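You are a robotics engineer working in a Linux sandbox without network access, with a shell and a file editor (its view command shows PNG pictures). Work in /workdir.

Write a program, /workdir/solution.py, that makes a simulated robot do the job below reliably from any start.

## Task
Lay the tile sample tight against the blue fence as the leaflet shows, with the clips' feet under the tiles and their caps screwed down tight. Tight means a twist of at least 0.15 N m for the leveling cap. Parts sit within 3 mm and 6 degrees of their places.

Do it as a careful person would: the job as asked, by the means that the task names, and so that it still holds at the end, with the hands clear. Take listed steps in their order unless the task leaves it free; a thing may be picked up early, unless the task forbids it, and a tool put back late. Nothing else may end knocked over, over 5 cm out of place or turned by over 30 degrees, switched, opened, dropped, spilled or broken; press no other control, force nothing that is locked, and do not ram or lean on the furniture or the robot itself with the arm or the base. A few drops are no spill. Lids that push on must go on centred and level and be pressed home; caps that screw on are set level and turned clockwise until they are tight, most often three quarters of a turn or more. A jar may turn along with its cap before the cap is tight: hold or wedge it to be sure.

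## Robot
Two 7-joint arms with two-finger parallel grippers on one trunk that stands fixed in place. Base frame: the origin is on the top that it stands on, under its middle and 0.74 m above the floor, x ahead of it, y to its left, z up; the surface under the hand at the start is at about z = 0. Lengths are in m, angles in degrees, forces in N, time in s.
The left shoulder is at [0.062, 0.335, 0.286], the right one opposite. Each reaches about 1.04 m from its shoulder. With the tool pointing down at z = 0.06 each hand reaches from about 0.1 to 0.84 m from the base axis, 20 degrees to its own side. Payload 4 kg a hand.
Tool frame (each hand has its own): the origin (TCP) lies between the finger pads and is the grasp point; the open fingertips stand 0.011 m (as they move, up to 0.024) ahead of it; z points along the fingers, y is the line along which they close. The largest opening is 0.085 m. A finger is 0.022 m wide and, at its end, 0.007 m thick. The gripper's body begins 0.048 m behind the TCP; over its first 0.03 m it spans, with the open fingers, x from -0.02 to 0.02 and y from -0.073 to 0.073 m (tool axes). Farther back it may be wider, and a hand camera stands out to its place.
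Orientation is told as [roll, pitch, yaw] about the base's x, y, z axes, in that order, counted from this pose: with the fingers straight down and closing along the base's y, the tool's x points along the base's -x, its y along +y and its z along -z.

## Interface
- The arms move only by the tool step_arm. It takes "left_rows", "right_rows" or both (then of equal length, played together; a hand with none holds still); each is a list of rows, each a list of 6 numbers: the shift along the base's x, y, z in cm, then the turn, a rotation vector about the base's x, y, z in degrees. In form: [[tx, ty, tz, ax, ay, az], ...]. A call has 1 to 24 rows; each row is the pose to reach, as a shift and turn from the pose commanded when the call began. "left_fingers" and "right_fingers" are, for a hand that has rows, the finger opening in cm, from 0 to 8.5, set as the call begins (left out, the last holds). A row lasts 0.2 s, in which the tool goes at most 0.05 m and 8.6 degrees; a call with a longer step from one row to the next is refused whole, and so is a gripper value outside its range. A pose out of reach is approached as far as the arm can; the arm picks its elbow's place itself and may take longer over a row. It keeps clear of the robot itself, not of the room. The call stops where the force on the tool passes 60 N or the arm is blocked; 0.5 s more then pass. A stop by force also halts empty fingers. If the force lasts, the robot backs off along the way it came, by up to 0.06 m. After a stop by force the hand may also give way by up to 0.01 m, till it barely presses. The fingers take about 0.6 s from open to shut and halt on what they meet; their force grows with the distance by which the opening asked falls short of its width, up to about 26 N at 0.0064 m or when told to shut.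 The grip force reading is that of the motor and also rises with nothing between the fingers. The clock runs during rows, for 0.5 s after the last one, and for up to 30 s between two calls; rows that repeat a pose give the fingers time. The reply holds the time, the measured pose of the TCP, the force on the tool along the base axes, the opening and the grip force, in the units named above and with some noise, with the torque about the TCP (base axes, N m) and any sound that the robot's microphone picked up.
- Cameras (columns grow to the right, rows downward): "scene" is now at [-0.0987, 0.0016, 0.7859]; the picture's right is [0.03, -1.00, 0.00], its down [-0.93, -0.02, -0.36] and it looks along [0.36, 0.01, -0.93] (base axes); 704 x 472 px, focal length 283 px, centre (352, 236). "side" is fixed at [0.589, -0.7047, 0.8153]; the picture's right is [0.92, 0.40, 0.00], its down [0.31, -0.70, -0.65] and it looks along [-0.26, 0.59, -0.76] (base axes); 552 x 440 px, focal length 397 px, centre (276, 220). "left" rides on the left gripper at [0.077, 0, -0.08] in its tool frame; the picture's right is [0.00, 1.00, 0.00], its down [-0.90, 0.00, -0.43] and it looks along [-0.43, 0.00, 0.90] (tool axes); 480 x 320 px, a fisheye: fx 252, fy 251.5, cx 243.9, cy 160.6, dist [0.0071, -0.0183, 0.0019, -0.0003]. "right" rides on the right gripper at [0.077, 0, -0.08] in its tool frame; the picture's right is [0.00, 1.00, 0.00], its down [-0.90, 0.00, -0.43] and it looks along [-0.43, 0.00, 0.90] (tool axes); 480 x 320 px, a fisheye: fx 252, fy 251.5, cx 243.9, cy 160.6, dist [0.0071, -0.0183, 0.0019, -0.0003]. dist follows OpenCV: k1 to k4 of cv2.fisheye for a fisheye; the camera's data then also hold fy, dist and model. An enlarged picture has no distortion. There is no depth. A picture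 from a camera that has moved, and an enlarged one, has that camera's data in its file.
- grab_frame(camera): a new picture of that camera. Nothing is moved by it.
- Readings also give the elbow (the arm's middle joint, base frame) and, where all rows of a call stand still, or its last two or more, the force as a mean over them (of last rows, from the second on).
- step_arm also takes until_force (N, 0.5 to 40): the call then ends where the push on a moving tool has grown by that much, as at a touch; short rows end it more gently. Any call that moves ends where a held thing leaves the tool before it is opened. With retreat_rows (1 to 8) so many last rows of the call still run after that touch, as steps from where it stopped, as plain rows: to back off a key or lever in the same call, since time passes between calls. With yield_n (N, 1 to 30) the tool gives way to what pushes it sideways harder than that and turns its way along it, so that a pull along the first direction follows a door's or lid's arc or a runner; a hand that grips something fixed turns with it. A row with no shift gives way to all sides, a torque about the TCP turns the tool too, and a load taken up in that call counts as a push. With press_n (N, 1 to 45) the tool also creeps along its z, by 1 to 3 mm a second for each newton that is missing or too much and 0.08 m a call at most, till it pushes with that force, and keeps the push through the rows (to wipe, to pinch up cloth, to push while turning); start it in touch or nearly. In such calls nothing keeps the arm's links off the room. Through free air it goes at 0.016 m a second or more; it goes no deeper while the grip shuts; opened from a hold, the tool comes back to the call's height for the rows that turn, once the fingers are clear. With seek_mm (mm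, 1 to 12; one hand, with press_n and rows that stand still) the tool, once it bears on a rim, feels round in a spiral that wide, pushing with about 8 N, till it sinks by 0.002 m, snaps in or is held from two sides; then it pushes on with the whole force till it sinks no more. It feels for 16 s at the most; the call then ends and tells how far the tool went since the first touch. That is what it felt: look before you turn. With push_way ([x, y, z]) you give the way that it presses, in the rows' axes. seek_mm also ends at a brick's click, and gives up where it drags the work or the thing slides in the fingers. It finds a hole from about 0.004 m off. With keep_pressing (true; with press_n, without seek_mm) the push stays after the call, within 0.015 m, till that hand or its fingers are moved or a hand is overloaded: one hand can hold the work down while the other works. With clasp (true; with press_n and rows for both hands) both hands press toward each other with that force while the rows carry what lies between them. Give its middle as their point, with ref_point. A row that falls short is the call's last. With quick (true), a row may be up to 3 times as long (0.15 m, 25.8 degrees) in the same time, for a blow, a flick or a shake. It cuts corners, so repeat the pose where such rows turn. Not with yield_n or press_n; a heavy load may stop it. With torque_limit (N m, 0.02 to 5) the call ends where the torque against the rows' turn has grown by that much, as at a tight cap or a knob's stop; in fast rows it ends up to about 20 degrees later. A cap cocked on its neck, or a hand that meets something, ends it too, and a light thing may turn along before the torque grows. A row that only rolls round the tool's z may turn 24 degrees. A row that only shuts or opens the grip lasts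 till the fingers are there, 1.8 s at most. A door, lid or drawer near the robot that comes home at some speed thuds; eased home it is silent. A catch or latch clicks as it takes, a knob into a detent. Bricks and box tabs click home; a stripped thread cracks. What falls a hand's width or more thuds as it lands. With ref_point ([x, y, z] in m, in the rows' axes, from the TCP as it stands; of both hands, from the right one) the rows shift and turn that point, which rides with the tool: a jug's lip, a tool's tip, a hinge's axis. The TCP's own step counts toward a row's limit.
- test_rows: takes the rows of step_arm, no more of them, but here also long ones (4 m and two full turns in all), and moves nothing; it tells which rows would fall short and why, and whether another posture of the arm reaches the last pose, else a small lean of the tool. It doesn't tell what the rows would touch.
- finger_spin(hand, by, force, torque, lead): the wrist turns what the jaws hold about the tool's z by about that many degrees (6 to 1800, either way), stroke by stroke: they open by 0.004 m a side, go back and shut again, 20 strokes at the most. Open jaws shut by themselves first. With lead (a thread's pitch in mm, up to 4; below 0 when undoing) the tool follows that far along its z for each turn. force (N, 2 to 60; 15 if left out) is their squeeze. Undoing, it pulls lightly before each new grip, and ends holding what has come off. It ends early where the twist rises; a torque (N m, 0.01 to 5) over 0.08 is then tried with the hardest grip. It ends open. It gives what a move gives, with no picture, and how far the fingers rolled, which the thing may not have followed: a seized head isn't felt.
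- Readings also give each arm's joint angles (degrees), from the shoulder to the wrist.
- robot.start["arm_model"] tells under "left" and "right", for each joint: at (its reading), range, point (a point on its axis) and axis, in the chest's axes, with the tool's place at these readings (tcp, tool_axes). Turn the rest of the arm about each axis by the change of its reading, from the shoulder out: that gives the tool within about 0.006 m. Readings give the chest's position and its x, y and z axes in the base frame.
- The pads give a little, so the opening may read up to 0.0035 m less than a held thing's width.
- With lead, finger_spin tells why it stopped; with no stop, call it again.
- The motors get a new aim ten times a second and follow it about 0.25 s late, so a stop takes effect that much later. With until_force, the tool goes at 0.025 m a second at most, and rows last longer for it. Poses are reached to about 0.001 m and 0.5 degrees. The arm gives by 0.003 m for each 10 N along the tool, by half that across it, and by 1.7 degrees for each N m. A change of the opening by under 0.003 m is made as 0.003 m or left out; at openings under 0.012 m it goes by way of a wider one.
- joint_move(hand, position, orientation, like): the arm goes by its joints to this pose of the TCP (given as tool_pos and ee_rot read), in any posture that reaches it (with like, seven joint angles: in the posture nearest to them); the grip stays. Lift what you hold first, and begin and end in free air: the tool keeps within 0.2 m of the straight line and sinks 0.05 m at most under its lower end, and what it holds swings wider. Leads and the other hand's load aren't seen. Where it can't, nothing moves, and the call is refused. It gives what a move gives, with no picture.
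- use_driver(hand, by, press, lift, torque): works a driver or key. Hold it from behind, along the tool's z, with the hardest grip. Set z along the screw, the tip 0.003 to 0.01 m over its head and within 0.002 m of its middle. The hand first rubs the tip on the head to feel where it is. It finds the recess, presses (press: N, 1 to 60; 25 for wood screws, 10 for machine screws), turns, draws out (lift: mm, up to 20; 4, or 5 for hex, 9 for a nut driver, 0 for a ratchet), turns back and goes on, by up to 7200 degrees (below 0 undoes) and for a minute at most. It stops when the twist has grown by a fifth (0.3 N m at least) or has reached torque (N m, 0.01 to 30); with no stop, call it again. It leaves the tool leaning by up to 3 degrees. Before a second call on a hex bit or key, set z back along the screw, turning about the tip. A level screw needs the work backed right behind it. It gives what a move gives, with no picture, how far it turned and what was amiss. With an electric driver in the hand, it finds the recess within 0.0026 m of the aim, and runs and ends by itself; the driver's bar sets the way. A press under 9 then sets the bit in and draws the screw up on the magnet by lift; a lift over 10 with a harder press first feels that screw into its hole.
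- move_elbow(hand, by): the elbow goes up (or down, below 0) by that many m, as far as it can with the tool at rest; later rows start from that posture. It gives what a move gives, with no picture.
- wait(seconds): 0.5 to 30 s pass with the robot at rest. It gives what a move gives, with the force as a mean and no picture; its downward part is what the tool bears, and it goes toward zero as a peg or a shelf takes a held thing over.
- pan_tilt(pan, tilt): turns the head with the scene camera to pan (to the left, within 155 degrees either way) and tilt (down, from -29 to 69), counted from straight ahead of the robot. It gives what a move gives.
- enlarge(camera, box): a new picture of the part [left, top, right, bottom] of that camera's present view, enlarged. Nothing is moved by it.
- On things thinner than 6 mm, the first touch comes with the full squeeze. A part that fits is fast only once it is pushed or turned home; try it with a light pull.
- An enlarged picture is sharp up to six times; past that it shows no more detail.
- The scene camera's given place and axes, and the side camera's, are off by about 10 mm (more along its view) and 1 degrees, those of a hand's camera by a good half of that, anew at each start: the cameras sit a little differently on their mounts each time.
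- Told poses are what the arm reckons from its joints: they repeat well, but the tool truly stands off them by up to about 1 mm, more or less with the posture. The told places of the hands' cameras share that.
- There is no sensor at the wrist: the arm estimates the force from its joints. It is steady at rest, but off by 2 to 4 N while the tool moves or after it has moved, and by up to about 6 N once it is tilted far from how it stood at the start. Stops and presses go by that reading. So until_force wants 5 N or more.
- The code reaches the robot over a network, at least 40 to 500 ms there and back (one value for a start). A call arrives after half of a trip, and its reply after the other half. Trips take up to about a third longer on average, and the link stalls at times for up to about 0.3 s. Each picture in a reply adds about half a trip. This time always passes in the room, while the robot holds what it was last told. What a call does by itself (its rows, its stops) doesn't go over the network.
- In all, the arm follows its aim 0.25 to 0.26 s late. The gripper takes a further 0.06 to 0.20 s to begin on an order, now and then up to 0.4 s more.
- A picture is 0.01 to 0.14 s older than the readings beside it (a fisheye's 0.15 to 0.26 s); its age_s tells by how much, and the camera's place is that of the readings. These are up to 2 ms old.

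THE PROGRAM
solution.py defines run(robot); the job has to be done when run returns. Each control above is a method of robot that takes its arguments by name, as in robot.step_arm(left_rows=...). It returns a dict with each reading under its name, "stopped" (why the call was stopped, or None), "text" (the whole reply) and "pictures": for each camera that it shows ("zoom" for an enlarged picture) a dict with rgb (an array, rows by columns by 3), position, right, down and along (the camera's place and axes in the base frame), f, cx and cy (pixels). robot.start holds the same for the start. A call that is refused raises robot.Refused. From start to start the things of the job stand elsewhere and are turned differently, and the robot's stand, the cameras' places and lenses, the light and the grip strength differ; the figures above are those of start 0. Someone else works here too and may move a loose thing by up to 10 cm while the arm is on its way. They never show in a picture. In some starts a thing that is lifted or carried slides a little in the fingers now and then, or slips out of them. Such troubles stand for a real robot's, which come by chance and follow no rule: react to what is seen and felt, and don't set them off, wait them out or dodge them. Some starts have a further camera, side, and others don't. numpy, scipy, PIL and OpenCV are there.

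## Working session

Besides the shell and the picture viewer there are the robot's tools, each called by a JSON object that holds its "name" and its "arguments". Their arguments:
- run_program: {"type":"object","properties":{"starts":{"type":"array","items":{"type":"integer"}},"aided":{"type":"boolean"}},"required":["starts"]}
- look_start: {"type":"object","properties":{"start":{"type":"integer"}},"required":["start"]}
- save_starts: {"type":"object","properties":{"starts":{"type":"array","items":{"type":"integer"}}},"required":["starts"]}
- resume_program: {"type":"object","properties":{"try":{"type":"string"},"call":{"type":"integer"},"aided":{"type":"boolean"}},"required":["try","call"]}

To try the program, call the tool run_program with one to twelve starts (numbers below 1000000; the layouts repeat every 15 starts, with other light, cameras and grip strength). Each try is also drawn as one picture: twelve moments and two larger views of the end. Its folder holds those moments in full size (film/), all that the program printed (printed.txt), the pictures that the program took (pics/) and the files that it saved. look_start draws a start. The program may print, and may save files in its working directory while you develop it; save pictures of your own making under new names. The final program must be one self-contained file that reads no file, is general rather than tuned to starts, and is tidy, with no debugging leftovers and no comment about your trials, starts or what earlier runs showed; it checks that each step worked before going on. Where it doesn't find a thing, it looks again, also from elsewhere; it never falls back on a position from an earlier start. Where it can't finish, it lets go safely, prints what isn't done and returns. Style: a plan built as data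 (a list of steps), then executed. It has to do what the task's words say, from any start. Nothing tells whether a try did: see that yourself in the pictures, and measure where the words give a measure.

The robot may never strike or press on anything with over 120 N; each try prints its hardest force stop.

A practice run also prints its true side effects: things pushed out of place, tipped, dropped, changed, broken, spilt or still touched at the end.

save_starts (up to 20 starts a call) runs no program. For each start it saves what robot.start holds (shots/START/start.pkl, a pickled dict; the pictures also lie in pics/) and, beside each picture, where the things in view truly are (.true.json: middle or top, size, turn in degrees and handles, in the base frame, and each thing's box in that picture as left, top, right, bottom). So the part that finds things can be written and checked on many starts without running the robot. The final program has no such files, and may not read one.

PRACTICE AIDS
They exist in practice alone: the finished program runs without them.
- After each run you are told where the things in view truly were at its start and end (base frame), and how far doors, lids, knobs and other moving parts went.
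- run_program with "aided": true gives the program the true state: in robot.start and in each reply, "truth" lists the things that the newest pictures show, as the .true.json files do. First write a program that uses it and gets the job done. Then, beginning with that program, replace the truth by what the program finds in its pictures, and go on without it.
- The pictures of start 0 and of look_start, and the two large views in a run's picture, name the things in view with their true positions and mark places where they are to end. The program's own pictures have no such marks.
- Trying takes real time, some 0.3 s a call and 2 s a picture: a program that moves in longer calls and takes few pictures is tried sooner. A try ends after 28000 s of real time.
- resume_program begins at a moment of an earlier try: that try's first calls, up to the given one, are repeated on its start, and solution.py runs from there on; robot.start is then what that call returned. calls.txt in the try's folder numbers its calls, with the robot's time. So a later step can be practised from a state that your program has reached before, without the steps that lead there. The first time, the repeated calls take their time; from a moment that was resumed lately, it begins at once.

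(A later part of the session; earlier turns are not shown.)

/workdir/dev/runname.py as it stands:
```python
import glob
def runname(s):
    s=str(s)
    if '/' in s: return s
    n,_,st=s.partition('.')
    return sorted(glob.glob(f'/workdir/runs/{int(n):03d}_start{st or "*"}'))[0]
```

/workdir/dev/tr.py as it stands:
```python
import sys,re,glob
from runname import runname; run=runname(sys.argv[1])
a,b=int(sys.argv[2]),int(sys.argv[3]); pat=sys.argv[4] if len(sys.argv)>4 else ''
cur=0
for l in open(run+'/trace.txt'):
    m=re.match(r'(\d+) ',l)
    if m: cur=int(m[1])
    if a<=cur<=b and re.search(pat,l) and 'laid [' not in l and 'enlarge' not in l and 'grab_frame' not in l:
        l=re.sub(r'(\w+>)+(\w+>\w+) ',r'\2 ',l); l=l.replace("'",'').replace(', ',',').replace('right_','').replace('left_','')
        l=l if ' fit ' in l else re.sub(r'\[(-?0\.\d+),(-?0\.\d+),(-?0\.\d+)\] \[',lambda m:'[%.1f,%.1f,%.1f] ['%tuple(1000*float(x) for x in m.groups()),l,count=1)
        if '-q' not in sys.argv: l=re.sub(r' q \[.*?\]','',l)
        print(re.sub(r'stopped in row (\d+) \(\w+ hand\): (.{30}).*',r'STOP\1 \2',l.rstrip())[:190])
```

{"name": "run_program", "arguments": {"starts": [1,7,8,9,11,12], "aided": true}}

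```text
start 1: the program ran to its end; ended at 1886 s after 1057 calls; force stops 0; side effects: none; picture: runs/030_start1/film.png
truly, at the start (base frame, m): short green floor tile middle [0.161, 0.369, 0.005], turned -107.0 degrees; short green floor tile middle [0.168, 0.567, 0.005], turned -8.0 degrees; short green floor tile middle [0.287, 0.42, 0.005], turned -143.0 degrees; short green floor tile middle [0.331, 0.593, 0.005], turned -83.0 degrees; long cream floor tile middle [0.417, 0.481, 0.005], turned -94.0 degrees; leveling clip middle [0.179, -0.042, 0.023], turned 144.0 degrees; leveling clip middle [0.079, -0.011, 0.023], turned -159.0 degrees; leveling clip middle [0.269, -0.192, 0.023], turned 0.0 degrees; leveling clip middle [0.151, -0.266, 0.023], turned -96.0 degrees; leveling cap middle [0.325, -0.054, 0.014], turned 151.0 degrees; leveling cap middle [0.256, -0.139, 0.014], turned 88.0 degrees; leveling cap middle [0.36, -0.209, 0.014], turned 51.0 degrees; leveling cap middle [0.433, -0.138, 0.014], turned 73.0 degrees; tile leaflet middle [0.588, 0.123, 0.133], turned -84.0 degrees
truly, at the end (base frame, m): short green floor tile middle [0.257, 0.088, 0.02], turned 90.0 degrees; short green floor tile middle [0.257, 0.213, 0.02], turned -90.0 degrees; short green floor tile middle [0.363, 0.088, 0.02], turned 90.0 degrees; short green floor tile middle [0.363, 0.213, 0.02], turned 90.0 degrees; long cream floor tile middle [0.31, 0.15, 0.02], turned 90.0 degrees; leveling clip middle [0.337, 0.213, 0.036], turned 88.0 degrees; leveling clip middle [0.284, 0.088, 0.036], turned -93.0 degrees; leveling clip middle [0.337, 0.087, 0.036], turned 88.0 degrees; leveling clip middle [0.283, 0.213, 0.036], turned -93.0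 degrees; leveling cap middle [0.337, 0.213, 0.039], turned -138.0 degrees; leveling cap middle [0.284, 0.088, 0.039], turned -96.0 degrees; leveling cap middle [0.283, 0.213, 0.039], turned -108.0 degrees; leveling cap middle [0.337, 0.087, 0.039], turned 148.0 degrees
[268] Setback in "slide a clip under the cream tile": the clip slipped out of the fingers.
[834] twists [0.03, 0.06, 0.02, 0.03, -0.01, 0.01, 0.03, -0.03, 0.04, -0.02, 0.02, 0.02, 0.02, 0.02, 0.02, 0.01, 0.0, 0.09, 0.02, 0.19, 0.19, 0.26, 0.27]
[917] twists [0.02, 0.05, 0.02, 0.02, 0.02, 0.02, 0.03, 0.01, 0.01, 0.11, -0.05, -0.04, 0.02, 0.23, 0.21, 0.35, 0.24]
[971] twists [0.05, 0.02, 0.02, 0.06, 0.02, 0.02, 0.46, 0.33]
[1030] twists [0.05, 0.02, 0.02, 0.02, 0.02, 0.01, -0.02, 0.21, 0.09, 0.3, 0.3]
[1057] The sample is laid and its caps are tight.
calls 1057 sim 1886.4 real 3077

start 7: the program ran to its end; ended at 1708 s after 918 calls; force stops 0; side effects: none; picture: runs/030_start7/film.png
truly, at the start (base frame, m): short green floor tile middle [0.191, 0.423, 0.005], turned -151.0 degrees; short green floor tile middle [0.174, 0.581, 0.005], turned -151.0 degrees; short green floor tile middle [0.343, 0.401, 0.005], turned -89.0 degrees; short green floor tile middle [0.295, 0.572, 0.005], turned -101.0 degrees; long cream floor tile middle [0.501, 0.53, 0.005], turned 109.0 degrees; leveling clip middle [0.141, -0.085, 0.023], turned 15.0 degrees; leveling clip middle [0.13, -0.187, 0.023], turned 95.0 degrees; leveling clip middle [0.31, -0.273, 0.023], turned 146.0 degrees; leveling clip middle [0.246, -0.156, 0.023], turned 94.0 degrees; leveling cap middle [0.192, -0.088, 0.014], turned -90.0 degrees; leveling cap middle [0.373, -0.112, 0.014], turned -2.0 degrees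; leveling cap middle [0.326, -0.198, 0.014], turned -54.0 degrees; leveling cap middle [0.239, -0.397, 0.014], turned -96.0 degrees; tile leaflet middle [0.569, 0.131, 0.133], turned -75.0 degrees
truly, at the end (base frame, m): short green floor tile middle [0.257, 0.088, 0.02], turned 90.0 degrees; short green floor tile middle [0.257, 0.213, 0.02], turned 90.0 degrees; short green floor tile middle [0.363, 0.088, 0.02], turned 90.0 degrees; short green floor tile middle [0.363, 0.213, 0.02], turned -90.0 degrees; long cream floor tile middle [0.31, 0.15, 0.02], turned -90.0 degrees; leveling clip middle [0.337, 0.212, 0.036], turned 88.0 degrees; leveling clip middle [0.284, 0.213, 0.036], turned 87.0 degrees; leveling clip middle [0.284, 0.088, 0.036], turned -93.0 degrees; leveling clip middle [0.337, 0.087, 0.036], turned 87.0 degrees; leveling cap middle [0.337, 0.212, 0.039], turned 7.0 degrees; leveling cap middle [0.337, 0.087, 0.039], turned 67.0 degrees; leveling cap middle [0.284, 0.213, 0.039], turned 144.0 degrees; leveling cap middle [0.284, 0.088, 0.039], turned 101.0 degrees
[649] twists [0.05, 0.03, 0.02, 0.1, 0.01, 0.02, 0.03, -0.02, 0.12, 0.03, 0.01, 0.04, 0.04, 0.02, 0.03, 0.02, 0.06, 0.02, 0.02, 0.03, 0.03, 0.01, 0.01, 0.01, 0.02, 0.01, 0.01, 0.02, 0.07, 0.03, -0.05, 0.05, 0.01, 0.31, 0.21]
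[767] twists [0.03, 0.02, 0.03, 0.03, 0.02, 0.03, 0.02, 0.02, 0.01, 0.02, 0.02, 0.01, -0.22, -0.1, 0.06, 0.01, 0.02, 0.09, 0.17, 0.2, 0.29, 0.16, 0.21, 0.25, 0.46]
[819] twists [0.02, 0.03, 0.01, 0.14, 0.01, 0.02, -0.03, 0.25, 0.23]
[898] twists [0.03, 0.0, 0.02, 0.03, 0.02, 0.03, 0.02, 0.02, 0.04, 0.02, 0.02, 0.02, -0.02, 0.22, 0.23]
[918] The sample is laid and its caps are tight.
calls 918 sim 1708.1 real 2973

start 8: the program ran to its end; ended at 1756 s after 886 calls; force stops 0; side effects: none; picture: runs/030_start8/film.png
truly, at the start (base frame, m): short green floor tile middle [0.187, 0.371, 0.005], turned 6.0 degrees; short green floor tile middle [0.144, 0.498, 0.005], turned 173.0 degrees; short green floor tile middle [0.317, 0.391, 0.005], turned -94.0 degrees; short green floor tile middle [0.316, 0.637, 0.005], turned 20.0 degrees; long cream floor tile middle [0.407, 0.444, 0.005], turned -100.0 degrees; leveling clip middle [0.319, -0.082, 0.023], turned 110.0 degrees; leveling clip middle [0.124, -0.147, 0.023], turned 88.0 degrees; leveling clip middle [0.291, -0.167, 0.023], turned -95.0 degrees; leveling clip middle [0.186, -0.306, 0.023], turned -40.0 degrees; leveling cap middle [0.395, -0.056, 0.014], turned 144.0 degrees; leveling cap middle [0.47, -0.132, 0.014], turned -72.0 degrees; leveling cap middle [0.388, -0.204, 0.014], turned -142.0 degrees; leveling cap middle [0.369, -0.383, 0.014], turned 151.0 degrees; tile leaflet middle [0.605, 0.239, 0.133], turned -86.0 degrees
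truly, at the end (base frame, m): short green floor tile middle [0.363, 0.088, 0.02], turned -90.0 degrees; short green floor tile middle [0.257, 0.213, 0.02], turned 90.0 degrees; short green floor tile middle [0.363, 0.213, 0.02], turned 90.0 degrees; short green floor tile middle [0.257, 0.088, 0.02], turned -90.0 degrees; long cream floor tile middle [0.31, 0.15, 0.02], turned -90.0 degrees; leveling clip middle [0.337, 0.212, 0.036], turned 88.0 degrees; leveling clip middle [0.284, 0.212, 0.036], turned 87.0 degrees; leveling clip middle [0.337, 0.088, 0.036], turned -91.0 degrees; leveling clip middle [0.284, 0.088, 0.036], turned -93.0 degrees; leveling cap middle [0.337, 0.212, 0.039], turned -133.0 degrees; leveling cap middle [0.337, 0.088, 0.039], turned 98.0 degrees; leveling cap middle [0.284, 0.088, 0.039], turned 66.0 degrees; leveling cap middle [0.284, 0.212, 0.039], turned 32.0 degrees
[246] Setback in "slide a clip under the cream tile": the clip's foot doesn't drop into its channel.
[637] twists [0.02, 0.02, 0.01, 0.03, 0.03, 0.04, 0.27, 0.01, 0.02, 0.01, -0.01, 0.0, 0.14, 0.03, 0.04, 0.4, 0.38]
[733] twists [-0.06, 0.03, 0.0, 0.01, 0.09, 0.02, 0.03, 0.13, 0.03, 0.01, 0.01, 0.05, 0.03, 0.14, -0.1, 0.03, 0.21, 0.22, 0.21]
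[789] twists [0.02, -0.06, 0.2, 0.01, -0.02, 0.06, 0.03, 0.26, 0.22]
[866] twists [-0.06, 0.02, 0.02, 0.02, 0.02, 0.04, 0.03, 0.08, 0.02, 0.07, 0.02, 0.0, 0.06, 0.29, 0.32]
[886] The sample is laid and its caps are tight.
calls 886 sim 1756.0 real 2946

start 9: the program ran to its end; ended at 1510 s after 883 calls; force stops 0; side effects: none; picture: runs/030_start9/film.png
truly, at the start (base frame, m): short green floor tile middle [0.213, 0.308, 0.005], turned 60.0 degrees; short green floor tile middle [0.127, 0.454, 0.005], turned 161.0 degrees; short green floor tile middle [0.314, 0.296, 0.005], turned -89.0 degrees; short green floor tile middle [0.266, 0.484, 0.005], turned -74.0 degrees; long cream floor tile middle [0.45, 0.415, 0.005], turned -63.0 degrees; leveling clip middle [0.196, -0.152, 0.023], turned 94.0 degrees; leveling clip middle [0.065, -0.204, 0.023], turned 27.0 degrees; leveling clip middle [0.125, -0.152, 0.023], turned -176.0 degrees; leveling clip middle [0.16, -0.331, 0.023], turned 44.0 degrees; leveling cap middle [0.363, -0.208, 0.014], turned -60.0 degrees; leveling cap middle [0.254, -0.193, 0.014], turned 168.0 degrees; leveling cap middle [0.375, -0.332, 0.014], turned 30.0 degrees; leveling cap middle [0.433, -0.425, 0.014], turned -166.0 degrees; tile leaflet middle [0.57, -0.031, 0.133], turned -77.0 degrees
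truly, at the end (base frame, m): short green floor tile middle [0.258, 0.112, 0.02], turned 90.0 degrees; short green floor tile middle [0.258, -0.013, 0.02], turned -89.0 degrees; short green floor tile middle [0.363, -0.012, 0.02], turned 90.0 degrees; short green floor tile middle [0.363, 0.112, 0.02], turned 90.0 degrees; long cream floor tile middle [0.311, 0.049, 0.02], turned -90.0 degrees; leveling clip middle [0.337, 0.113, 0.036], turned 90.0 degrees; leveling clip middle [0.285, 0.113, 0.036], turned -90.0 degrees; leveling clip middle [0.337, -0.012, 0.036], turned -90.0 degrees; leveling clip middle [0.284, -0.012, 0.036], turned 88.0 degrees; leveling cap middle [0.285, 0.113, 0.039], turned 75.0 degrees; leveling cap middle [0.337, 0.113, 0.039], turned -109.0 degrees; leveling cap middle [0.284, -0.012, 0.039], turned -130.0 degrees; leveling cap middle [0.337, -0.012, 0.039], turned 43.0 degrees
[160] Setback in "slide a clip under the first row": the clip slipped out of the fingers.
[657] twists [0.03, -0.01, 0.01, -0.03, 0.02, 0.01, 0.02, 0.02, 0.03, 0.09, 0.05, 0.14, 0.08, 0.22, 0.22]
[705] twists [0.02, 0.02, 0.03, 0.02, 0.05, 0.1, 0.11, 0.21, 0.22, 0.3]
[772] twists [0.03, 0.01, 0.01, 0.01, 0.02, 0.07, 0.14, 0.17, 0.18, 0.11, 0.22, 0.24]
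[839] twists [-0.02, 0.02, 0.01, 0.0, 0.05, 0.35, 0.01, 0.19, 0.17, 0.39, 0.37]
[883] The sample is laid and its caps are tight.
calls 883 sim 1509.6 real 2595

start 11: the simulator could not run this start; take another

start 12: the program ran to its end; ended at 1547 s after 952 calls; force stops 0; side effects: none; picture: runs/030_start12/film.png
truly, at the start (base frame, m): short green floor tile middle [0.209, 0.285, 0.005], turned 142.0 degrees; short green floor tile middle [0.102, 0.5, 0.005], turned 46.0 degrees; short green floor tile middle [0.321, 0.305, 0.005], turned -86.0 degrees; short green floor tile middle [0.251, 0.479, 0.005], turned -102.0 degrees; long cream floor tile middle [0.457, 0.412, 0.005], turned -84.0 degrees; leveling clip middle [0.213, -0.147, 0.023], turned -82.0 degrees; leveling clip middle [0.138, -0.226, 0.023], turned 65.0 degrees; leveling clip middle [0.158, -0.325, 0.023], turned -53.0 degrees; leveling clip middle [0.117, -0.451, 0.023], turned -102.0 degrees; leveling cap middle [0.343, -0.219, 0.014], turned 53.0 degrees; leveling cap middle [0.409, -0.279, 0.014], turned -111.0 degrees; leveling cap middle [0.31, -0.335, 0.014], turned -50.0 degrees; leveling cap middle [0.475, -0.34, 0.014], turned -18.0 degrees; tile leaflet middle [0.59, 0.052, 0.133], turned -96.0 degrees
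truly, at the end (base frame, m): short green floor tile middle [0.258, -0.013, 0.02], turned 90.0 degrees; short green floor tile middle [0.258, 0.113, 0.02], turned -90.0 degrees; short green floor tile middle [0.363, -0.012, 0.02], turned 90.0 degrees; short green floor tile middle [0.363, 0.113, 0.02], turned 90.0 degrees; long cream floor tile middle [0.311, 0.05, 0.02], turned 90.0 degrees; leveling clip middle [0.337, 0.113, 0.036], turned -91.0 degrees; leveling clip middle [0.337, -0.012, 0.036], turned 90.0 degrees; leveling clip middle [0.284, 0.113, 0.036], turned -91.0 degrees; leveling clip middle [0.284, -0.011, 0.036], turned -91.0 degrees; leveling cap middle [0.337, 0.113, 0.039], turned 110.0 degrees; leveling cap middle [0.284, 0.113, 0.039], turned 122.0 degrees; leveling cap middle [0.284, -0.011, 0.039], turned 155.0 degrees; leveling cap middle [0.337, -0.012, 0.039], turned -173.0 degrees
[184] Setback in "lay the cream tile": the cream tile slipped out of the fingers.
[206] Setback in "lay the cream tile": the cream tile slipped out of the fingers.
[344] Setback in "lay a green tile in the last row": the green tile slipped out of the fingers.
[387] Setback in "lay a green tile in the last row": the green tile slipped out of the fingers.
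[697] twists [0.01, 0.02, 0.03, -0.02, 0.01, 0.0, 0.05, 0.14, 0.18, 0.12, 0.24, 0.3]
[772] twists [0.13, 0.03, 0.06, 0.03, 0.18, -0.01, 0.01, -0.02, 0.05, 0.02, 0.0, 0.0, 0.14, 0.1, 0.21, 0.26, 0.23]
[847] twists [0.02, 0.07, -0.01, 0.06, -0.01, 0.06, 0.02, 0.04, 0.07, -0.06, 0.3, 0.1, 0.23, 0.31]
[921] twists [0.01, 0.1, 0.08, -0.02, 0.04, -0.02, 0.19, 0.27, 0.18, 0.33, 0.44]
[952] The sample is laid and its caps are tight.
calls 952 sim 1546.9 real 2617
```

```bash
cd /workdir; for s in 7 9; do echo "--- $s"; awk '/===== step 14/,0' runs/030_start$s/trace.txt | grep -E "=====|fit (green|cream)|shove>bear|laid" | sed -E "s/, \('cl'[^)]*\)//g; s/, \('ca'[^)]*\)//g; s/ q \[.*//" | cut -c1-200 | tail -62; done
```

```text
--- 7
   laid [('gr', [-0.2, 0.3, 0.0], 0.0), ('gr', [-0.2, -0.6, 0.0], 0.1), ('cr', [0.1, -0.1, 0.0], 0.0), ('gr', [0.5, 0.4, 0.0], 0.2), ('gr', [0.5, -0.4, 0.0], 0.1)] loose []
===== step 15 screw a cap tight call 650 t 1201 real 2065
    fit green tile agree 0.98 sight 0.74 moved [-0.4, 0.1, 0.0] [0.0, 0.0, 0.2] err [-0.7, -0.7, 0.5] yaw 0.2 tilt 0.0/0
    fit green tile agree 0.98 sight 0.71 moved [-0.2, 0.1, 0.0] [0.0, 0.0, 0.1] err [-0.5, 0.1, 0.5] yaw 0.2 tilt 0.0/0
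    fit cream tile agree 1.00 sight 0.66 moved [-0.5, 0.3, 0.0] [0.0, 0.0, 0.2] err [-0.1, 0.3, 0.5] yaw 0.3 tilt 0.0/0
    fit green tile agree 1.00 sight 0.86 moved [-1.0, 0.2, 0.0] [0.0, 0.0, 0.1] err [-0.1, -0.8, 0.5] yaw 0.4 tilt 0.0/0
    fit green tile agree 1.00 sight 0.86 moved [-0.5, 0.1, 0.0] [0.0, 0.0, 0.5] err [-0.5, -0.1, 0.5] yaw 0.6 tilt 0.0/0
657 1211s L tighten>true_up>seat>push>shove>bear 5 {'until_force': 22} [0.2243, 0.2123, 0.0367] [0.0, -12.8, 180.0] F [-10.0, -2.9, 1.7] Tz 0.03 g 0.0703
658 1213s L tighten>true_up>seat>push>shove>bear 3  [0.2211, 0.2123, 0.0365] [0.0, -11.9, -179.9] F [1.2, 0.5, 0.6] Tz 0.07 g 0.0703
662 1220s L tighten>true_up>seat>push>shove>bear 5 {'until_force': 22} [0.2228, 0.0884, 0.035] [-0.2, -0.6, 179.7] F [-14.2, -2.4, 2.9] Tz 0.02 g 0.0703
663 1222s L tighten>true_up>seat>push>shove>bear 2  [0.2198, 0.088, 0.0348] [-0.2, 0.0, -179.9] F [0.5, 0.5, 1.4] Tz -0.07 g 0.0703
    fit green tile agree 0.98 sight 0.72 moved [0.2, -0.4, 0.0] [0.0, 0.0, 0.0] err [-0.6, -1.1, 0.5] yaw 0.3 tilt 0.0/0
    fit green tile agree 0.98 sight 0.68 moved [0.4, -0.2, 0.0] [0.0, 0.0, -0.1] err [-0.1, -0.1, 0.5] yaw 0.2 tilt 0.0/0
    fit cream tile agree 1.00 sight 0.66 moved [0.4, -0.4, 0.0] [0.0, 0.0, 0.1] err [0.3, -0.0, 0.5] yaw 0.4 tilt 0.0/0
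    fit green tile agree 1.00 sight 0.86 moved [-0.8, -0.3, 0.0] [0.0, 0.0, 0.3] err [0.6, -1.0, 0.5] yaw 0.4 tilt 0.0/0
    fit green tile agree 1.00 sight 0.86 moved [-0.2, -0.1, 0.0] [0.0, 0.0, 0.3] err [0.3, -0.2, 0.5] yaw 0.3 tilt 0.0/0
   laid [('gr', [0.0, 0.5, 0.0], 0.2), ('gr', [-0.4, -0.5, 0.0], 0.1), ('cr', [0.1, -0.1, 0.0], 0.4), ('gr', [0.8, 0.4, 0.0], 0.3), ('gr', [0.2, -0.4, 0.0], 0.3)] loose []
===== step 16 screw a cap tight call 768 t 1419 real 2478
    fit green tile agree 0.98 sight 0.74 moved [0.2, 0.4, 0.0] [0.0, 0.0, -0.1] err [-0.4, -0.7, 0.5] yaw 0.2 tilt 0.0/0
    fit green tile agree 0.98 sight 0.72 moved [-0.1, 0.1, 0.0] [0.0, 0.0, -0.2] err [-0.2, -0.1, 0.5] yaw -0.0 tilt 0.0/0
    fit cream tile agree 1.00 sight 0.67 moved [-0.3, 0.3, 0.0] [0.0, 0.0, -0.3] err [0.0, 0.3, 0.5] yaw 0.1 tilt 0.0/0
    fit green tile agree 1.00 sight 0.86 moved [-0.6, 0.3, 0.0] [0.0, 0.0, 0.1] err [0.1, -0.7, 0.5] yaw 0.4 tilt 0.0/0
    fit green tile agree 1.00 sight 0.86 moved [-0.9, 0.2, 0.0] [0.0, 0.0, -0.1] err [0.4, -0.1, 0.5] yaw 0.2 tilt 0.0/0
775 1430s L tighten>true_up>seat>push>shove>bear 5 {'until_force': 22} [0.2243, 0.2127, 0.0366] [-0.2, -13.2, 180.0] F [-10.8, -3.3, 1.2] Tz 0.0 g 0.0699
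776 1431s L tighten>true_up>seat>push>shove>bear 2  [0.2221, 0.2129, 0.0368] [-0.2, -12.3, -179.9] F [0.1, 1.6, -0.1] Tz 0.11 g 0.0699
    fit green tile agree 0.98 sight 0.71 moved [-0.0, 0.4, 0.0] [0.0, 0.0, 0.1] err [-0.5, -0.2, 0.5] yaw 0.3 tilt 0.0/0
    fit green tile agree 0.98 sight 0.71 moved [-0.2, 0.5, 0.0] [0.0, 0.0, 0.0] err [-0.4, 0.4, 0.5] yaw 0.0 tilt 0.0/0
    fit cream tile agree 1.00 sight 0.67 moved [-0.0, 0.6, 0.0] [0.0, 0.0, -0.0] err [0.0, 1.0, 0.5] yaw 0.1 tilt 0.0/0
    fit green tile agree 1.00 sight 0.86 moved [-1.3, 0.6, 0.0] [0.0, 0.0, 0.3] err [0.1, -0.1, 0.5] yaw 0.3 tilt 0.0/0
    fit green tile agree 1.00 sight 0.86 moved [0.1, 0.6, 0.0] [0.0, 0.0, 0.2] err [0.4, 0.5, 0.5] yaw 0.4 tilt 0.0/0
   laid [('gr', [-0.1, -0.3, 0.0], 0.2), ('gr', [-0.1, -1.0, 0.0], -0.0), ('cr', [0.5, -1.1, 0.0], 0.1), ('gr', [1.3, -0.5, 0.0], 0.3), ('gr', [1.1, -1.1, 0.0], 0.4)] loose []
===== step 17 screw a cap tight call 820 t 1518 real 2672
    fit green tile agree 0.98 sight 0.71 moved [-0.1, -0.6, 0.0] [0.0, 0.0, -0.1] err [-0.5, -0.8, 0.5] yaw 0.2 tilt 0.0/0
    fit green tile agree 0.98 sight 0.70 moved [0.1, -0.7, 0.0] [0.0, 0.0, 0.1] err [-0.3, -0.3, 0.5] yaw 0.1 tilt 0.0/0
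    fit cream tile agree 1.00 sight 0.66 moved [-0.1, -0.7, 0.0] [0.0, 0.0, -0.0] err [-0.1, 0.3, 0.5] yaw 0.1 tilt 0.0/0
    fit green tile agree 1.00 sight 0.86 moved [-1.3, -0.5, 0.0] [0.0, 0.0, -0.2] err [-0.2, -0.7, 0.5] yaw 0.1 tilt 0.0/0
    fit green tile agree 1.00 sight 0.86 moved [-0.2, -0.6, 0.0] [0.0, 0.0, -0.1] err [0.3, -0.1, 0.5] yaw 0.3 tilt 0.0/0
827 1528s L tighten>true_up>seat>push>shove>bear 6 {'until_force': 22} [0.2234, 0.2126, 0.0365] [0.1, -13.1, 179.8] F [-12.9, -5.3, 1.3] Tz 0.18 g 0.0703
828 1530s L tighten>true_up>seat>push>shove>bear 3  [0.2224, 0.2125, 0.0361] [0.2, -12.1, -179.9] F [-0.1, 0.1, -0.4] Tz 0.11 g 0.0703
    fit green tile agree 0.98 sight 0.72 moved [0.5, 0.2, 0.0] [0.0, 0.0, -0.1] err [-0.0, -0.6, 0.5] yaw 0.1 tilt 0.0/0
    fit green tile agree 0.96 sight 0.72 moved [0.2, 0.4, 0.0] [0.0, 0.0, 0.0] err [-0.1, 0.1, 0.5] yaw 0.1 tilt 0.0/0
    fit cream tile agree 1.00 sight 0.67 moved [0.4, 0.2, 0.0] [0.0, 0.0, -0.1] err [0.3, 0.5, 0.5] yaw -0.1 tilt 0.0/0
    fit green tile agree 1.00 sight 0.86 moved [-1.3, 0.3, 0.0] [0.0, 0.0, 0.1] err [0.2, -0.3, 0.5] yaw 0.1 tilt 0.0/0
    fit green tile agree 1.00 sight 0.86 moved [0.2, 0.3, 0.0] [0.0, 0.0, -0.2] err [0.5, 0.2, 0.5] yaw 0.1 tilt 0.0/0
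   laid [('gr', [-0.5, 0.0, 0.0], 0.1), ('gr', [-0.4, -0.6, 0.0], 0.1), ('cr', [0.2, -0.6, 0.0], -0.1), ('gr', [1.3, -0.3, 0.0], 0.1), ('gr', [1.0, -0.8, 0.0], 0.1)] loose []
===== step 18 check the sample and clear the hands call 899 t 1676 real 2941
    fit green tile agree 1.00 sight 0.72 moved [-0.2, 0.2, 0.0] [0.0, 0.0, 0.0] err [-0.3, -0.4, 0.5] yaw 0.1 tilt 0.0/0
    fit green tile agree 0.98 sight 0.72 moved [0.1, 0.2, 0.0] [0.0, 0.0, 0.1] err [0.1, 0.2, 0.5] yaw 0.2 tilt 0.0/0
    fit cream tile agree 1.00 sight 0.67 moved [0.1, -0.1, 0.0] [0.0, 0.0, 0.2] err [0.4, 0.5, 0.5] yaw 0.2 tilt 0.0/0
    fit green tile agree 1.00 sight 0.86 moved [-0.3, -0.3, 0.0] [0.0, 0.0, 0.1] err [-0.1, -0.7, 0.5] yaw 0.2 tilt 0.0/0
    fit green tile agree 1.00 sight 0.86 moved [-0.8, -0.1, 0.0] [0.0, 0.0, -0.3] err [0.7, 0.1, 0.5] yaw -0.1 tilt 0.0/0
906 1686s L finish>true_up>seat>push>shove>bear 6 {'until_force': 22} [0.2237, 0.2122, 0.0365] [-0.3, -12.9, 180.0] F [-11.4, -2.4, 1.2] Tz -0.17 g 0.0707
907 1687s L finish>true_up>seat>push>shove>bear 3  [0.222, 0.2122, 0.0365] [-0.3, -12.0, -179.7] F [0.4, 0.5, 0.8] Tz 0.1 g 0.0707
911 1695s L finish>true_up>seat>push>shove>bear 6 {'until_force': 22} [0.2213, 0.0878, 0.0349] [0.0, -0.8, 179.5] F [-15.5, -3.1, 2.6] Tz -0.08 g 0.0707
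912 1696s L finish>true_up>seat>push>shove>bear 2  [0.2205, 0.0877, 0.0349] [0.1, 0.1, -179.9] F [0.2, 0.7, 0.5] Tz 0.15 g 0.0707
    fit green tile agree 0.98 sight 0.74 moved [-0.1, -0.3, 0.0] [0.0, 0.0, -0.1] err [-0.4, -0.7, 0.5] yaw 0.1 tilt 0.0/0
    fit green tile agree 0.98 sight 0.72 moved [-0.1, -0.3, 0.0] [0.0, 0.0, -0.2] err [-0.1, -0.1, 0.5] yaw 0.0 tilt 0.0/0
    fit cream tile agree 1.00 sight 0.67 moved [-0.1, -0.2, 0.0] [0.0, 0.0, -0.1] err [0.3, 0.3, 0.5] yaw 0.0 tilt 0.0/0
    fit green tile agree 0.98 sight 0.86 moved [-1.1, 0.0, 0.0] [0.0, 0.0, 0.2] err [0.3, -0.6, 0.5] yaw 0.2 tilt 0.0/0
    fit green tile agree 1.00 sight 0.86 moved [-1.3, -0.3, 0.0] [0.0, 0.0, -0.4] err [0.3, -0.1, 0.5] yaw -0.3 tilt 0.0/0
   laid [('gr', [-0.1, 0.1, 0.0], 0.1), ('gr', [-0.4, -0.5, 0.0], 0.0), ('cr', [0.2, -0.4, 0.0], -0.0), ('gr', [1.1, 0.0, 0.0], 0.2), ('gr', [1.3, -0.5, 0.0], -0.4)] loose []
PRINT 918 The sample is laid and its caps are tight.
--- 9
    fit green tile agree 0.98 sight 0.86 moved [-0.6, 0.1, 0.0] [0.0, 0.0, -0.1] err [0.8, -0.9, 0.5] yaw -0.1 tilt 0.0/0
713 1209s R tighten>true_up>seat>push>shove>bear 5 {'until_force': 22} [0.2227, 0.1117, 0.0347] [-0.1, -0.5, -179.7] F [-13.9, -1.8, 3.9] Tz -0.42 g 0.0708
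714 1210s R tighten>true_up>seat>push>shove>bear 2  [0.2204, 0.1118, 0.0348] [-0.1, 0.1, -179.8] F [-1.4, -0.6, 1.7] Tz -0.31 g 0.0708
718 1217s R tighten>true_up>seat>push>shove>bear 5 {'until_force': 22} [0.2226, -0.0133, 0.0346] [-0.1, -0.6, -179.8] F [-17.5, -0.9, 2.6] Tz -0.2 g 0.0708
719 1218s R tighten>true_up>seat>push>shove>bear 2  [0.2207, -0.0134, 0.0345] [-0.1, 0.0, 179.9] F [-1.6, -1.9, 0.4] Tz -0.23 g 0.0708
    fit green tile agree 1.00 sight 0.86 moved [0.6, 0.3, 0.0] [0.0, 0.0, 0.1] err [0.4, -1.2, 0.5] yaw 0.1 tilt 0.0/0
    fit green tile agree 1.00 sight 0.86 moved [0.9, 0.0, 0.0] [0.0, 0.0, 0.2] err [0.3, -0.8, 0.5] yaw -0.1 tilt 0.0/0
    fit cream tile agree 1.00 sight 0.68 moved [0.8, 0.1, 0.0] [0.0, 0.0, 0.3] err [1.0, -1.3, 0.5] yaw 0.0 tilt 0.0/0
    fit green tile agree 1.00 sight 0.86 moved [-1.1, 0.4, 0.0] [0.0, 0.0, 0.2] err [0.4, -1.4, 0.5] yaw 0.1 tilt 0.0/0
    fit green tile agree 1.00 sight 0.86 moved [-0.8, -0.1, 0.0] [0.0, 0.0, -0.2] err [0.6, -1.0, 0.5] yaw -0.2 tilt 0.0/0
   laid [('gr', [0.1, 0.6, 0.0], 0.1), ('gr', [0.1, 0.2, 0.0], -0.1), ('cr', [0.4, 0.2, 0.0], 0.1), ('gr', [1.1, -0.1, 0.0], 0.2), ('gr', [0.8, -0.5, 0.0], -0.2)] loose []
===== step 17 screw a cap tight call 773 t 1319 real 2266
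    fit green tile agree 1.00 sight 0.86 moved [-0.1, -0.3, 0.0] [0.0, 0.0, -0.1] err [0.3, -1.5, 0.5] yaw -0.0 tilt 0.0/0
    fit green tile agree 1.00 sight 0.86 moved [-0.1, -0.2, 0.0] [0.0, 0.0, -0.1] err [0.2, -1.0, 0.5] yaw -0.3 tilt 0.0/0
    fit cream tile agree 1.00 sight 0.68 moved [-0.2, -0.5, 0.0] [0.0, 0.0, -0.1] err [0.8, -0.8, 0.5] yaw -0.1 tilt 0.0/0
    fit green tile agree 1.00 sight 0.86 moved [-1.5, -0.6, 0.0] [0.0, 0.0, -0.8] err [1.0, -2.0, 0.5] yaw 0.4 tilt 0.0/0
    fit green tile agree 1.00 sight 0.86 moved [0.0, -0.2, 0.0] [0.0, 0.0, 0.1] err [0.6, -1.2, 0.5] yaw -0.1 tilt 0.0/0
781 1332s R tighten>true_up>seat>push>shove>bear 6 {'until_force': 22} [0.2213, 0.111, 0.0351] [0.1, -0.6, -179.7] F [-15.3, -2.6, 3.2] Tz -0.25 g 0.0712
782 1333s R tighten>true_up>seat>push>shove>bear 2  [0.2208, 0.1109, 0.0348] [-0.2, 0.1, -179.8] F [-2.4, -1.6, 0.7] Tz -0.1 g 0.0708
    fit green tile agree 1.00 sight 0.86 moved [-0.4, -0.3, 0.0] [0.0, 0.0, 0.0] err [-0.1, -1.8, 0.5] yaw -0.0 tilt 0.0/0
    fit green tile agree 1.00 sight 0.86 moved [-0.5, 0.1, 0.0] [0.0, 0.0, 0.2] err [-0.3, -0.9, 0.5] yaw -0.1 tilt 0.0/0
    fit cream tile agree 1.00 sight 0.68 moved [-0.3, -0.0, 0.0] [0.0, 0.0, -0.1] err [-0.5, -1.8, 0.5] yaw -0.2 tilt 0.0/0
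    fit green tile agree 1.00 sight 0.86 moved [-2.2, -0.4, 0.0] [0.0, 0.0, 0.4] err [0.3, -1.4, 0.5] yaw 0.4 tilt 0.0/0
    fit green tile agree 0.97 sight 0.86 moved [-0.4, -0.3, 0.0] [0.0, 0.0, 0.1] err [0.1, -0.5, 0.5] yaw -0.0 tilt 0.0/0
789 1342s R tighten>true_up>seat>push>shove>bear 6 {'until_force': 22} [0.2223, 0.1105, 0.0349] [0.0, -0.8, -179.8] F [-16.3, -3.5, 3.8] Tz -0.21 g 0.0708
790 1344s R tighten>true_up>seat>push>shove>bear 3  [0.2209, 0.1106, 0.0345] [-0.1, 0.0, 179.8] F [-1.0, -2.3, 2.0] Tz -0.2 g 0.0708
    fit green tile agree 1.00 sight 0.86 moved [0.4, -0.3, 0.0] [0.0, 0.0, -0.1] err [0.4, -2.1, 0.5] yaw -0.1 tilt 0.0/0
    fit green tile agree 1.00 sight 0.86 moved [0.2, -0.3, 0.0] [0.0, 0.0, -0.1] err [-0.1, -1.2, 0.5] yaw -0.2 tilt 0.0/0
    fit cream tile agree 1.00 sight 0.68 moved [0.5, -0.1, 0.0] [0.0, 0.0, -0.1] err [-0.0, -1.9, 0.5] yaw -0.2 tilt 0.0/0
    fit green tile agree 0.98 sight 0.86 moved [-0.9, 0.1, 0.0] [0.0, 0.0, 0.1] err [0.6, -1.3, 0.5] yaw 0.0 tilt 0.0/0
    fit green tile agree 1.00 sight 0.86 moved [0.2, -0.1, 0.0] [0.0, 0.0, -0.1] err [0.4, -0.6, 0.5] yaw -0.1 tilt 0.0/0
   laid [('gr', [0.1, 1.5, 0.0], -0.1), ('gr', [0.5, 0.6, 0.0], -0.2), ('cr', [0.5, 0.8, 0.0], -0.2), ('gr', [0.9, 0.8, 0.0], 0.1), ('gr', [1.1, 0.1, 0.0], -0.1)] loose []
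===== step 18 check the sample and clear the hands call 840 t 1440 real 2497
    fit green tile agree 1.00 sight 0.84 moved [-0.1, -0.3, 0.0] [0.0, 0.0, -0.1] err [0.2, -1.3, 0.5] yaw -0.2 tilt 0.0/0
    fit green tile agree 1.00 sight 0.86 moved [-0.5, -0.5, 0.0] [0.0, 0.0, -0.2] err [-0.6, -0.7, 0.5] yaw -0.4 tilt 0.0/0
    fit cream tile agree 1.00 sight 0.67 moved [-0.4, -0.6, 0.0] [0.0, 0.0, -0.2] err [0.6, -1.5, 0.5] yaw -0.4 tilt 0.0/0
    fit green tile agree 1.00 sight 0.86 moved [-0.1, 0.2, 0.0] [0.0, 0.0, -0.9] err [0.5, -1.1, 0.5] yaw 0.1 tilt 0.0/0
    fit green tile agree 0.98 sight 0.86 moved [-1.3, 0.3, 0.0] [0.0, 0.0, -1.0] err [1.0, -1.3, 0.5] yaw -0.1 tilt 0.0/0
847 1450s R finish>true_up>seat>push>shove>bear 6 {'until_force': 22} [0.2227, 0.1111, 0.0346] [0.2, -0.6, 179.6] F [-15.6, -2.2, 4.1] Tz -0.69 g 0.0708
848 1452s R finish>true_up>seat>push>shove>bear 2  [0.221, 0.1112, 0.0346] [-0.1, 0.0, 179.9] F [-1.8, -1.4, 1.5] Tz -0.14 g 0.0708
852 1459s R finish>true_up>seat>push>shove>bear 6 {'until_force': 22} [0.2219, -0.0142, 0.035] [0.2, -0.8, -179.8] F [-17.9, -2.8, 4.1] Tz -0.47 g 0.0708
853 1460s R finish>true_up>seat>push>shove>bear 2  [0.2206, -0.0131, 0.0348] [0.1, 0.0, -179.9] F [-0.8, -2.0, 0.8] Tz -0.33 g 0.0708
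858 1470s R finish>true_up>seat>push>shove>bear 5 {'until_force': 22} [0.3623, -0.0867, 0.0432] [0.1, 0.7, 89.9] F [-0.9, -14.1, 4.1] Tz -0.32 g 0.0195
859 1471s R finish>true_up>seat>push>shove>bear 3  [0.3621, -0.0904, 0.0426] [0.0, 0.0, 90.1] F [-1.5, -1.5, 0.7] Tz -0.3 g 0.0195
863 1477s R finish>true_up>seat>push>shove>bear 5 {'until_force': 22} [0.3104, -0.0869, 0.0426] [0.2, 0.7, 90.0] F [0.1, -17.4, 5.2] Tz -0.06 g 0.0195
864 1479s R finish>true_up>seat>push>shove>bear 3  [0.3104, -0.09, 0.0427] [0.0, 0.0, 90.1] F [-1.1, -2.3, 1.8] Tz -0.17 g 0.0195
    fit green tile agree 1.00 sight 0.86 moved [-0.9, 1.8, 0.0] [0.0, 0.0, 0.5] err [0.3, -1.5, 0.5] yaw 0.3 tilt 0.0/0
    fit green tile agree 1.00 sight 0.86 moved [0.8, 0.9, 0.0] [0.0, 0.0, 0.2] err [0.1, -0.7, 0.5] yaw 0.2 tilt 0.0/0
    fit cream tile agree 1.00 sight 0.67 moved [-0.1, 0.1, 0.0] [0.0, 0.0, 0.4] err [0.4, -1.0, 0.5] yaw 0.3 tilt 0.0/0
    fit green tile agree 0.97 sight 0.86 moved [-1.8, 0.5, 0.0] [0.0, 0.0, 0.3] err [0.7, -1.7, 0.5] yaw 0.3 tilt 0.0/0
    fit green tile agree 1.00 sight 0.86 moved [-1.7, -0.0, 0.0] [0.0, 0.0, 0.8] err [0.7, -0.3, 0.5] yaw -0.3 tilt 0.0/0
872 1491s R finish>true_up>seat>push>shove>bear 6 {'until_force': 22} [0.2234, 0.1108, 0.0351] [0.3, -1.0, -179.6] F [-17.3, -2.9, 5.0] Tz -0.3 g 0.0699
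873 1492s R finish>true_up>seat>push>shove>bear 3  [0.2215, 0.111, 0.0348] [0.2, -0.3, -179.9] F [-2.4, -2.2, 1.9] Tz -0.19 g 0.0699
877 1500s R finish>true_up>seat>push>shove>bear 6 {'until_force': 22} [0.2221, -0.0134, 0.0351] [0.1, -0.6, -179.3] F [-21.6, -1.1, 3.7] Tz -0.29 g 0.0699
878 1501s R finish>true_up>seat>push>shove>bear 3  [0.22, -0.0131, 0.0346] [0.1, 0.2, -179.9] F [-1.2, -2.0, 0.5] Tz -0.29 g 0.0699
    fit green tile agree 1.00 sight 0.86 moved [1.0, -0.9, 0.0] [0.0, 0.0, -0.1] err [0.3, -1.4, 0.5] yaw 0.1 tilt 0.0/0
    fit green tile agree 1.00 sight 0.86 moved [0.2, -0.8, 0.0] [0.0, 0.0, -0.2] err [0.3, -1.5, 0.5] yaw -0.0 tilt 0.0/0
    fit cream tile agree 1.00 sight 0.68 moved [0.8, -0.7, 0.0] [0.0, 0.0, -0.3] err [0.3, -0.7, 0.5] yaw -0.0 tilt 0.0/0
    fit green tile agree 1.00 sight 0.86 moved [-0.5, -0.5, 0.0] [0.0, 0.0, 0.4] err [1.0, -1.2, 0.5] yaw 0.4 tilt 0.0/0
    fit green tile agree 1.00 sight 0.86 moved [-1.0, -0.3, 0.0] [0.0, 0.0, 0.3] err [0.4, -0.7, 0.5] yaw -0.7 tilt 0.0/0
   laid [('gr', [0.2, 0.8, 0.0], 0.2), ('gr', [0.1, -0.1, 0.0], 0.0), ('cr', [0.2, 0.6, 0.0], 0.0), ('gr', [0.5, 0.7, 0.0], 0.4), ('gr', [1.0, 0.1, 0.0], 0.3)] loose []
PRINT 883 The sample is laid and its caps are tight.
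```

```bash
cd /workdir && grep -E "=====|PRINT|EXAMINED|REFUSED|test_rows|TAKE" runs/030_start12/trace.txt | sed -n 8,42p | cut -c1-200; python3 dev/tr.py 30.8 215 247
```

```text
===== step 4 slide a clip under the first row call 151 t 230 real 183
TAKE 154 left ('cl', [0.137, -0.226, 0.023]) lean 0 slant 0 width 0.0097 opening 0.034 direct True
===== step 5 lay the cream tile call 173 t 256 real 204
TAKE 176 left ('cr', [0.458, 0.412, 0.005]) lean 0 slant 0 width 0.0496 opening 0.068 direct True
PRINT 184 Setback in "lay the cream tile": the cream tile slipped out of the fingers.
===== recover call 184 t 274 real 220
EXAMINED 199 cream tile [0.291, 0.06, 0.02] [('cr', [0.292, 0.063, 0.024], 2)] [] truth ([0.292, 0.063, 0.024], 2)
TAKE 201 left ('cr', [0.292, 0.063, 0.024], 2) lean 2 slant 0 width 0.0496 opening 0.068 direct False
PRINT 206 Setback in "lay the cream tile": the cream tile slipped out of the fingers.
===== recover call 206 t 303 real 244
EXAMINED 220 cream tile [0.29, 0.066, 0.02] [('cr', [0.292, 0.063, 0.024], 2)] [] truth ([0.292, 0.063, 0.024], 2)
TAKE 222 left ('cr', [0.292, 0.063, 0.024], 2) lean 2 slant 0 width 0.0496 opening 0.068 direct False
===== step 1 lay a green tile against the fence call 236 t 341 real 278
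===== step 2 lay a green tile against the fence call 239 t 345 real 281
===== step 3 slide a clip under the first row call 242 t 347 real 283
===== step 4 slide a clip under the first row call 245 t 349 real 285
===== step 5 lay the cream tile call 257 t 359 real 294
TAKE 260 left ('cr', [0.12, -0.081, 0.005]) lean 0 slant 0 width 0.0496 opening 0.068 direct True
===== step 6 slide a clip under the cream tile call 289 t 404 real 342
TAKE 292 left ('cl', [0.158, -0.325, 0.023]) lean 12 slant 12 width 0.0097 opening 0.034 direct True
===== step 7 slide a clip under the cream tile call 311 t 432 real 371
TAKE 316 right ('cl', [0.117, -0.452, 0.023]) lean 24 slant 24 width 0.0097 opening 0.034 direct True
===== step 8 lay a green tile in the last row call 335 t 465 real 404
TAKE 338 right ('gr', [0.209, 0.285, 0.005]) lean 0 slant 0 width 0.0496 opening 0.068 direct True
PRINT 344 Setback in "lay a green tile in the last row": the green tile slipped out of the fingers.
===== recover call 344 t 477 real 416
EXAMINED 361 green tile [0.207, 0.289, 0.02] [('gr', [0.208, 0.286, 0.005])] [] truth ([0.208, 0.287, 0.005], 0)
===== step 1 lay a green tile against the fence call 361 t 502 real 438
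===== step 2 lay a green tile against the fence call 364 t 504 real 440
===== step 3 slide a clip under the first row call 367 t 506 real 442
===== step 4 slide a clip under the first row call 367 t 506 real 442
===== step 5 lay the cream tile call 367 t 506 real 442
===== step 6 slide a clip under the cream tile call 370 t 508 real 444
===== step 7 slide a clip under the cream tile call 373 t 510 real 445
===== step 8 lay a green tile in the last row call 376 t 511 real 447
    fit clip agree 0.99 sight 1.00 moved [0.3,-0.2,0.0] [0.0,0.0,-0.6] err [0.6,-0.5,0.0] yaw -0.2 tilt 0.0/0
216 386s L lower>bear 9 {until_force: 6.0} [125.5,-147.6,41.8] [0.0,-12.3,178.3] F [-0.4,1.5,0.1] Tz 0.0 g 0.0336
217 388s L take>fingers 1 {fingers: 0} [125.8,-147.6,42.2] [0.1,-12.2,178.3] F [-0.4,1.5,0.3] Tz 0.01 g 0.0096
218 389s L glide>follow 5  [141.4,-147.5,113.5] [0.0,-12.2,178.4] F [-1.7,1.3,-1.0] Tz 0.1 g 0.0096
220 393s L travel>follow 11  [261.0,212.7,114.1] [0.0,-12.4,-179.5] F [-1.5,1.1,-0.1] Tz -0.1 g 0.0096
    fit clip agree 0.93 sight 0.46 moved [-0.5,-0.8,0.1] [-0.0,0.0,-4.4] err [-0.5,-0.1,0.4] yaw 2.6 tilt 0.1/0
    fit clip agree 0.94 sight 0.47 moved [0.8,-0.7,-1.1] [-0.1,9.9,-6.4] err [0.8,0.1,-0.8] yaw 0.6 tilt 10.0/0
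222 396s L glide>follow 4  [261.8,212.9,69.6] [-0.1,-12.4,-174.9] F [-2.1,0.9,0.1] Tz -0.01 g 0.0096
223 398s L lower>bear 5 {until_force: 6.0} [262.6,213.2,57.2] [-0.1,-12.4,-174.9] F [-1.0,1.3,0.2] Tz -0.04 g 0.0096 STOP5 the force on the tool changed 
224 399s L lower>bear 1  [262.0,213.2,57.6] [-0.1,-12.4,-175.0] F [-0.8,0.6,-0.8] Tz 0.1 g 0.0096
225 401s L lower>bear 2 {until_force: 6.0} [262.6,212.8,57.2] [-0.1,-12.4,-175.0] F [-1.1,0.2,-0.1] Tz 0.05 g 0.0096 STOP2 the force on the tool changed 
226 402s L stand_clip>bear 2  [262.0,213.1,61.1] [-0.1,-12.4,-174.9] F [-1.0,0.9,-1.2] Tz 0.01 g 0.0096
227 403s L glide>follow 2  [262.1,213.2,61.1] [-0.1,-12.4,-175.0] F [-0.9,0.9,-1.2] Tz -0.01 g 0.0096
228 405s L lower>bear 2 {until_force: 6.0} [262.2,213.0,57.1] [-0.1,-12.4,-174.9] F [-1.3,1.2,0.4] Tz -0.08 g 0.0096 STOP2 the force on the tool changed 
229 406s L lower>bear 1  [262.0,213.1,58.0] [-0.1,-12.4,-174.9] F [-1.2,1.3,-0.8] Tz -0.13 g 0.0096
230 407s L lower>bear 2 {until_force: 6.0} [262.3,213.0,57.2] [-0.1,-12.4,-175.0] F [-1.1,1.9,-0.2] Tz -0.05 g 0.0096 STOP2 the force on the tool changed 
231 409s L stand_clip>bear 2  [261.6,213.0,60.5] [-0.1,-12.4,-174.9] F [-0.8,1.9,-1.4] Tz 0.0 g 0.0096
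232 410s L glide>follow 2  [261.5,213.7,60.6] [0.0,-11.9,-175.5] F [-0.6,2.1,-1.3] Tz -0.04 g 0.0096
233 412s L lower>bear 2 {until_force: 6.0} [261.6,214.0,57.2] [-0.1,-11.9,-175.5] F [-0.1,2.4,-0.1] Tz 0.01 g 0.0096 STOP2 the force on the tool changed 
234 413s L lower>bear 1  [261.7,213.9,58.3] [0.0,-11.9,-175.5] F [-0.5,2.5,-0.5] Tz 0.19 g 0.0096
235 414s L lower>bear 2 {until_force: 6.0} [261.7,213.7,57.3] [-0.1,-11.9,-175.5] F [-0.7,2.6,-0.2] Tz 0.11 g 0.0096 STOP2 the force on the tool changed 
236 415s L stand_clip>bear 1  [261.5,213.7,61.5] [0.0,-11.9,-175.5] F [-1.3,1.9,-1.3] Tz 0.0 g 0.0096
237 417s L glide>follow 2  [261.7,212.0,60.8] [0.4,-12.5,-175.1] F [-1.3,2.0,-1.0] Tz -0.06 g 0.0096
238 418s L lower>bear 2 {until_force: 6.0} [262.1,211.8,57.1] [0.4,-12.4,-175.1] F [-1.6,1.7,0.1] Tz -0.04 g 0.0096 STOP2 the force on the tool changed 
239 419s L lower>bear 1  [262.0,211.9,58.3] [0.4,-12.4,-175.1] F [-1.4,1.8,-0.5] Tz 0.11 g 0.0096
240 421s L lower>bear 2 {until_force: 6.0} [262.2,211.8,57.2] [0.4,-12.4,-175.1] F [-1.2,1.8,0.7] Tz 0.09 g 0.0096 STOP2 the force on the tool changed 
241 422s L stand_clip>bear 2  [261.6,211.9,61.2] [0.4,-12.4,-175.0] F [-1.7,2.0,0.0] Tz -0.09 g 0.0096
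242 423s L glide>follow 2  [261.7,214.7,61.2] [-0.1,-12.4,-174.9] F [-2.1,1.8,0.1] Tz 0.1 g 0.0096
243 425s L lower>bear 2 {until_force: 6.0} [262.3,214.7,56.9] [-0.1,-12.4,-175.0] F [-1.8,2.1,0.1] Tz 0.09 g 0.0096 STOP2 the force on the tool changed 
244 426s L lower>bear 1  [260.9,214.6,58.1] [-0.1,-12.4,-174.9] F [-2.0,2.0,0.2] Tz 0.09 g 0.0096
245 428s L lower>bear 2 {until_force: 6.0} [261.4,214.8,57.1] [-0.1,-12.4,-175.0] F [-1.5,2.4,0.8] Tz 0.35 g 0.0096 STOP2 the force on the tool changed 
246 429s L stand_clip>bear 2  [261.8,214.8,61.5] [-0.1,-12.4,-174.9] F [-1.9,1.6,-0.7] Tz -0.1 g 0.0096
PRINT 246 Setback in "slide a clip under the cream tile": the clips foot doesnt drop into its channel.
===== recover call 246 t 429 real 345
247 431s L glide>follow 4  [261.9,215.0,113.8] [-0.1,-12.4,-175.0] F [-0.9,1.1,-2.4] Tz -0.13 g 0.0096
```

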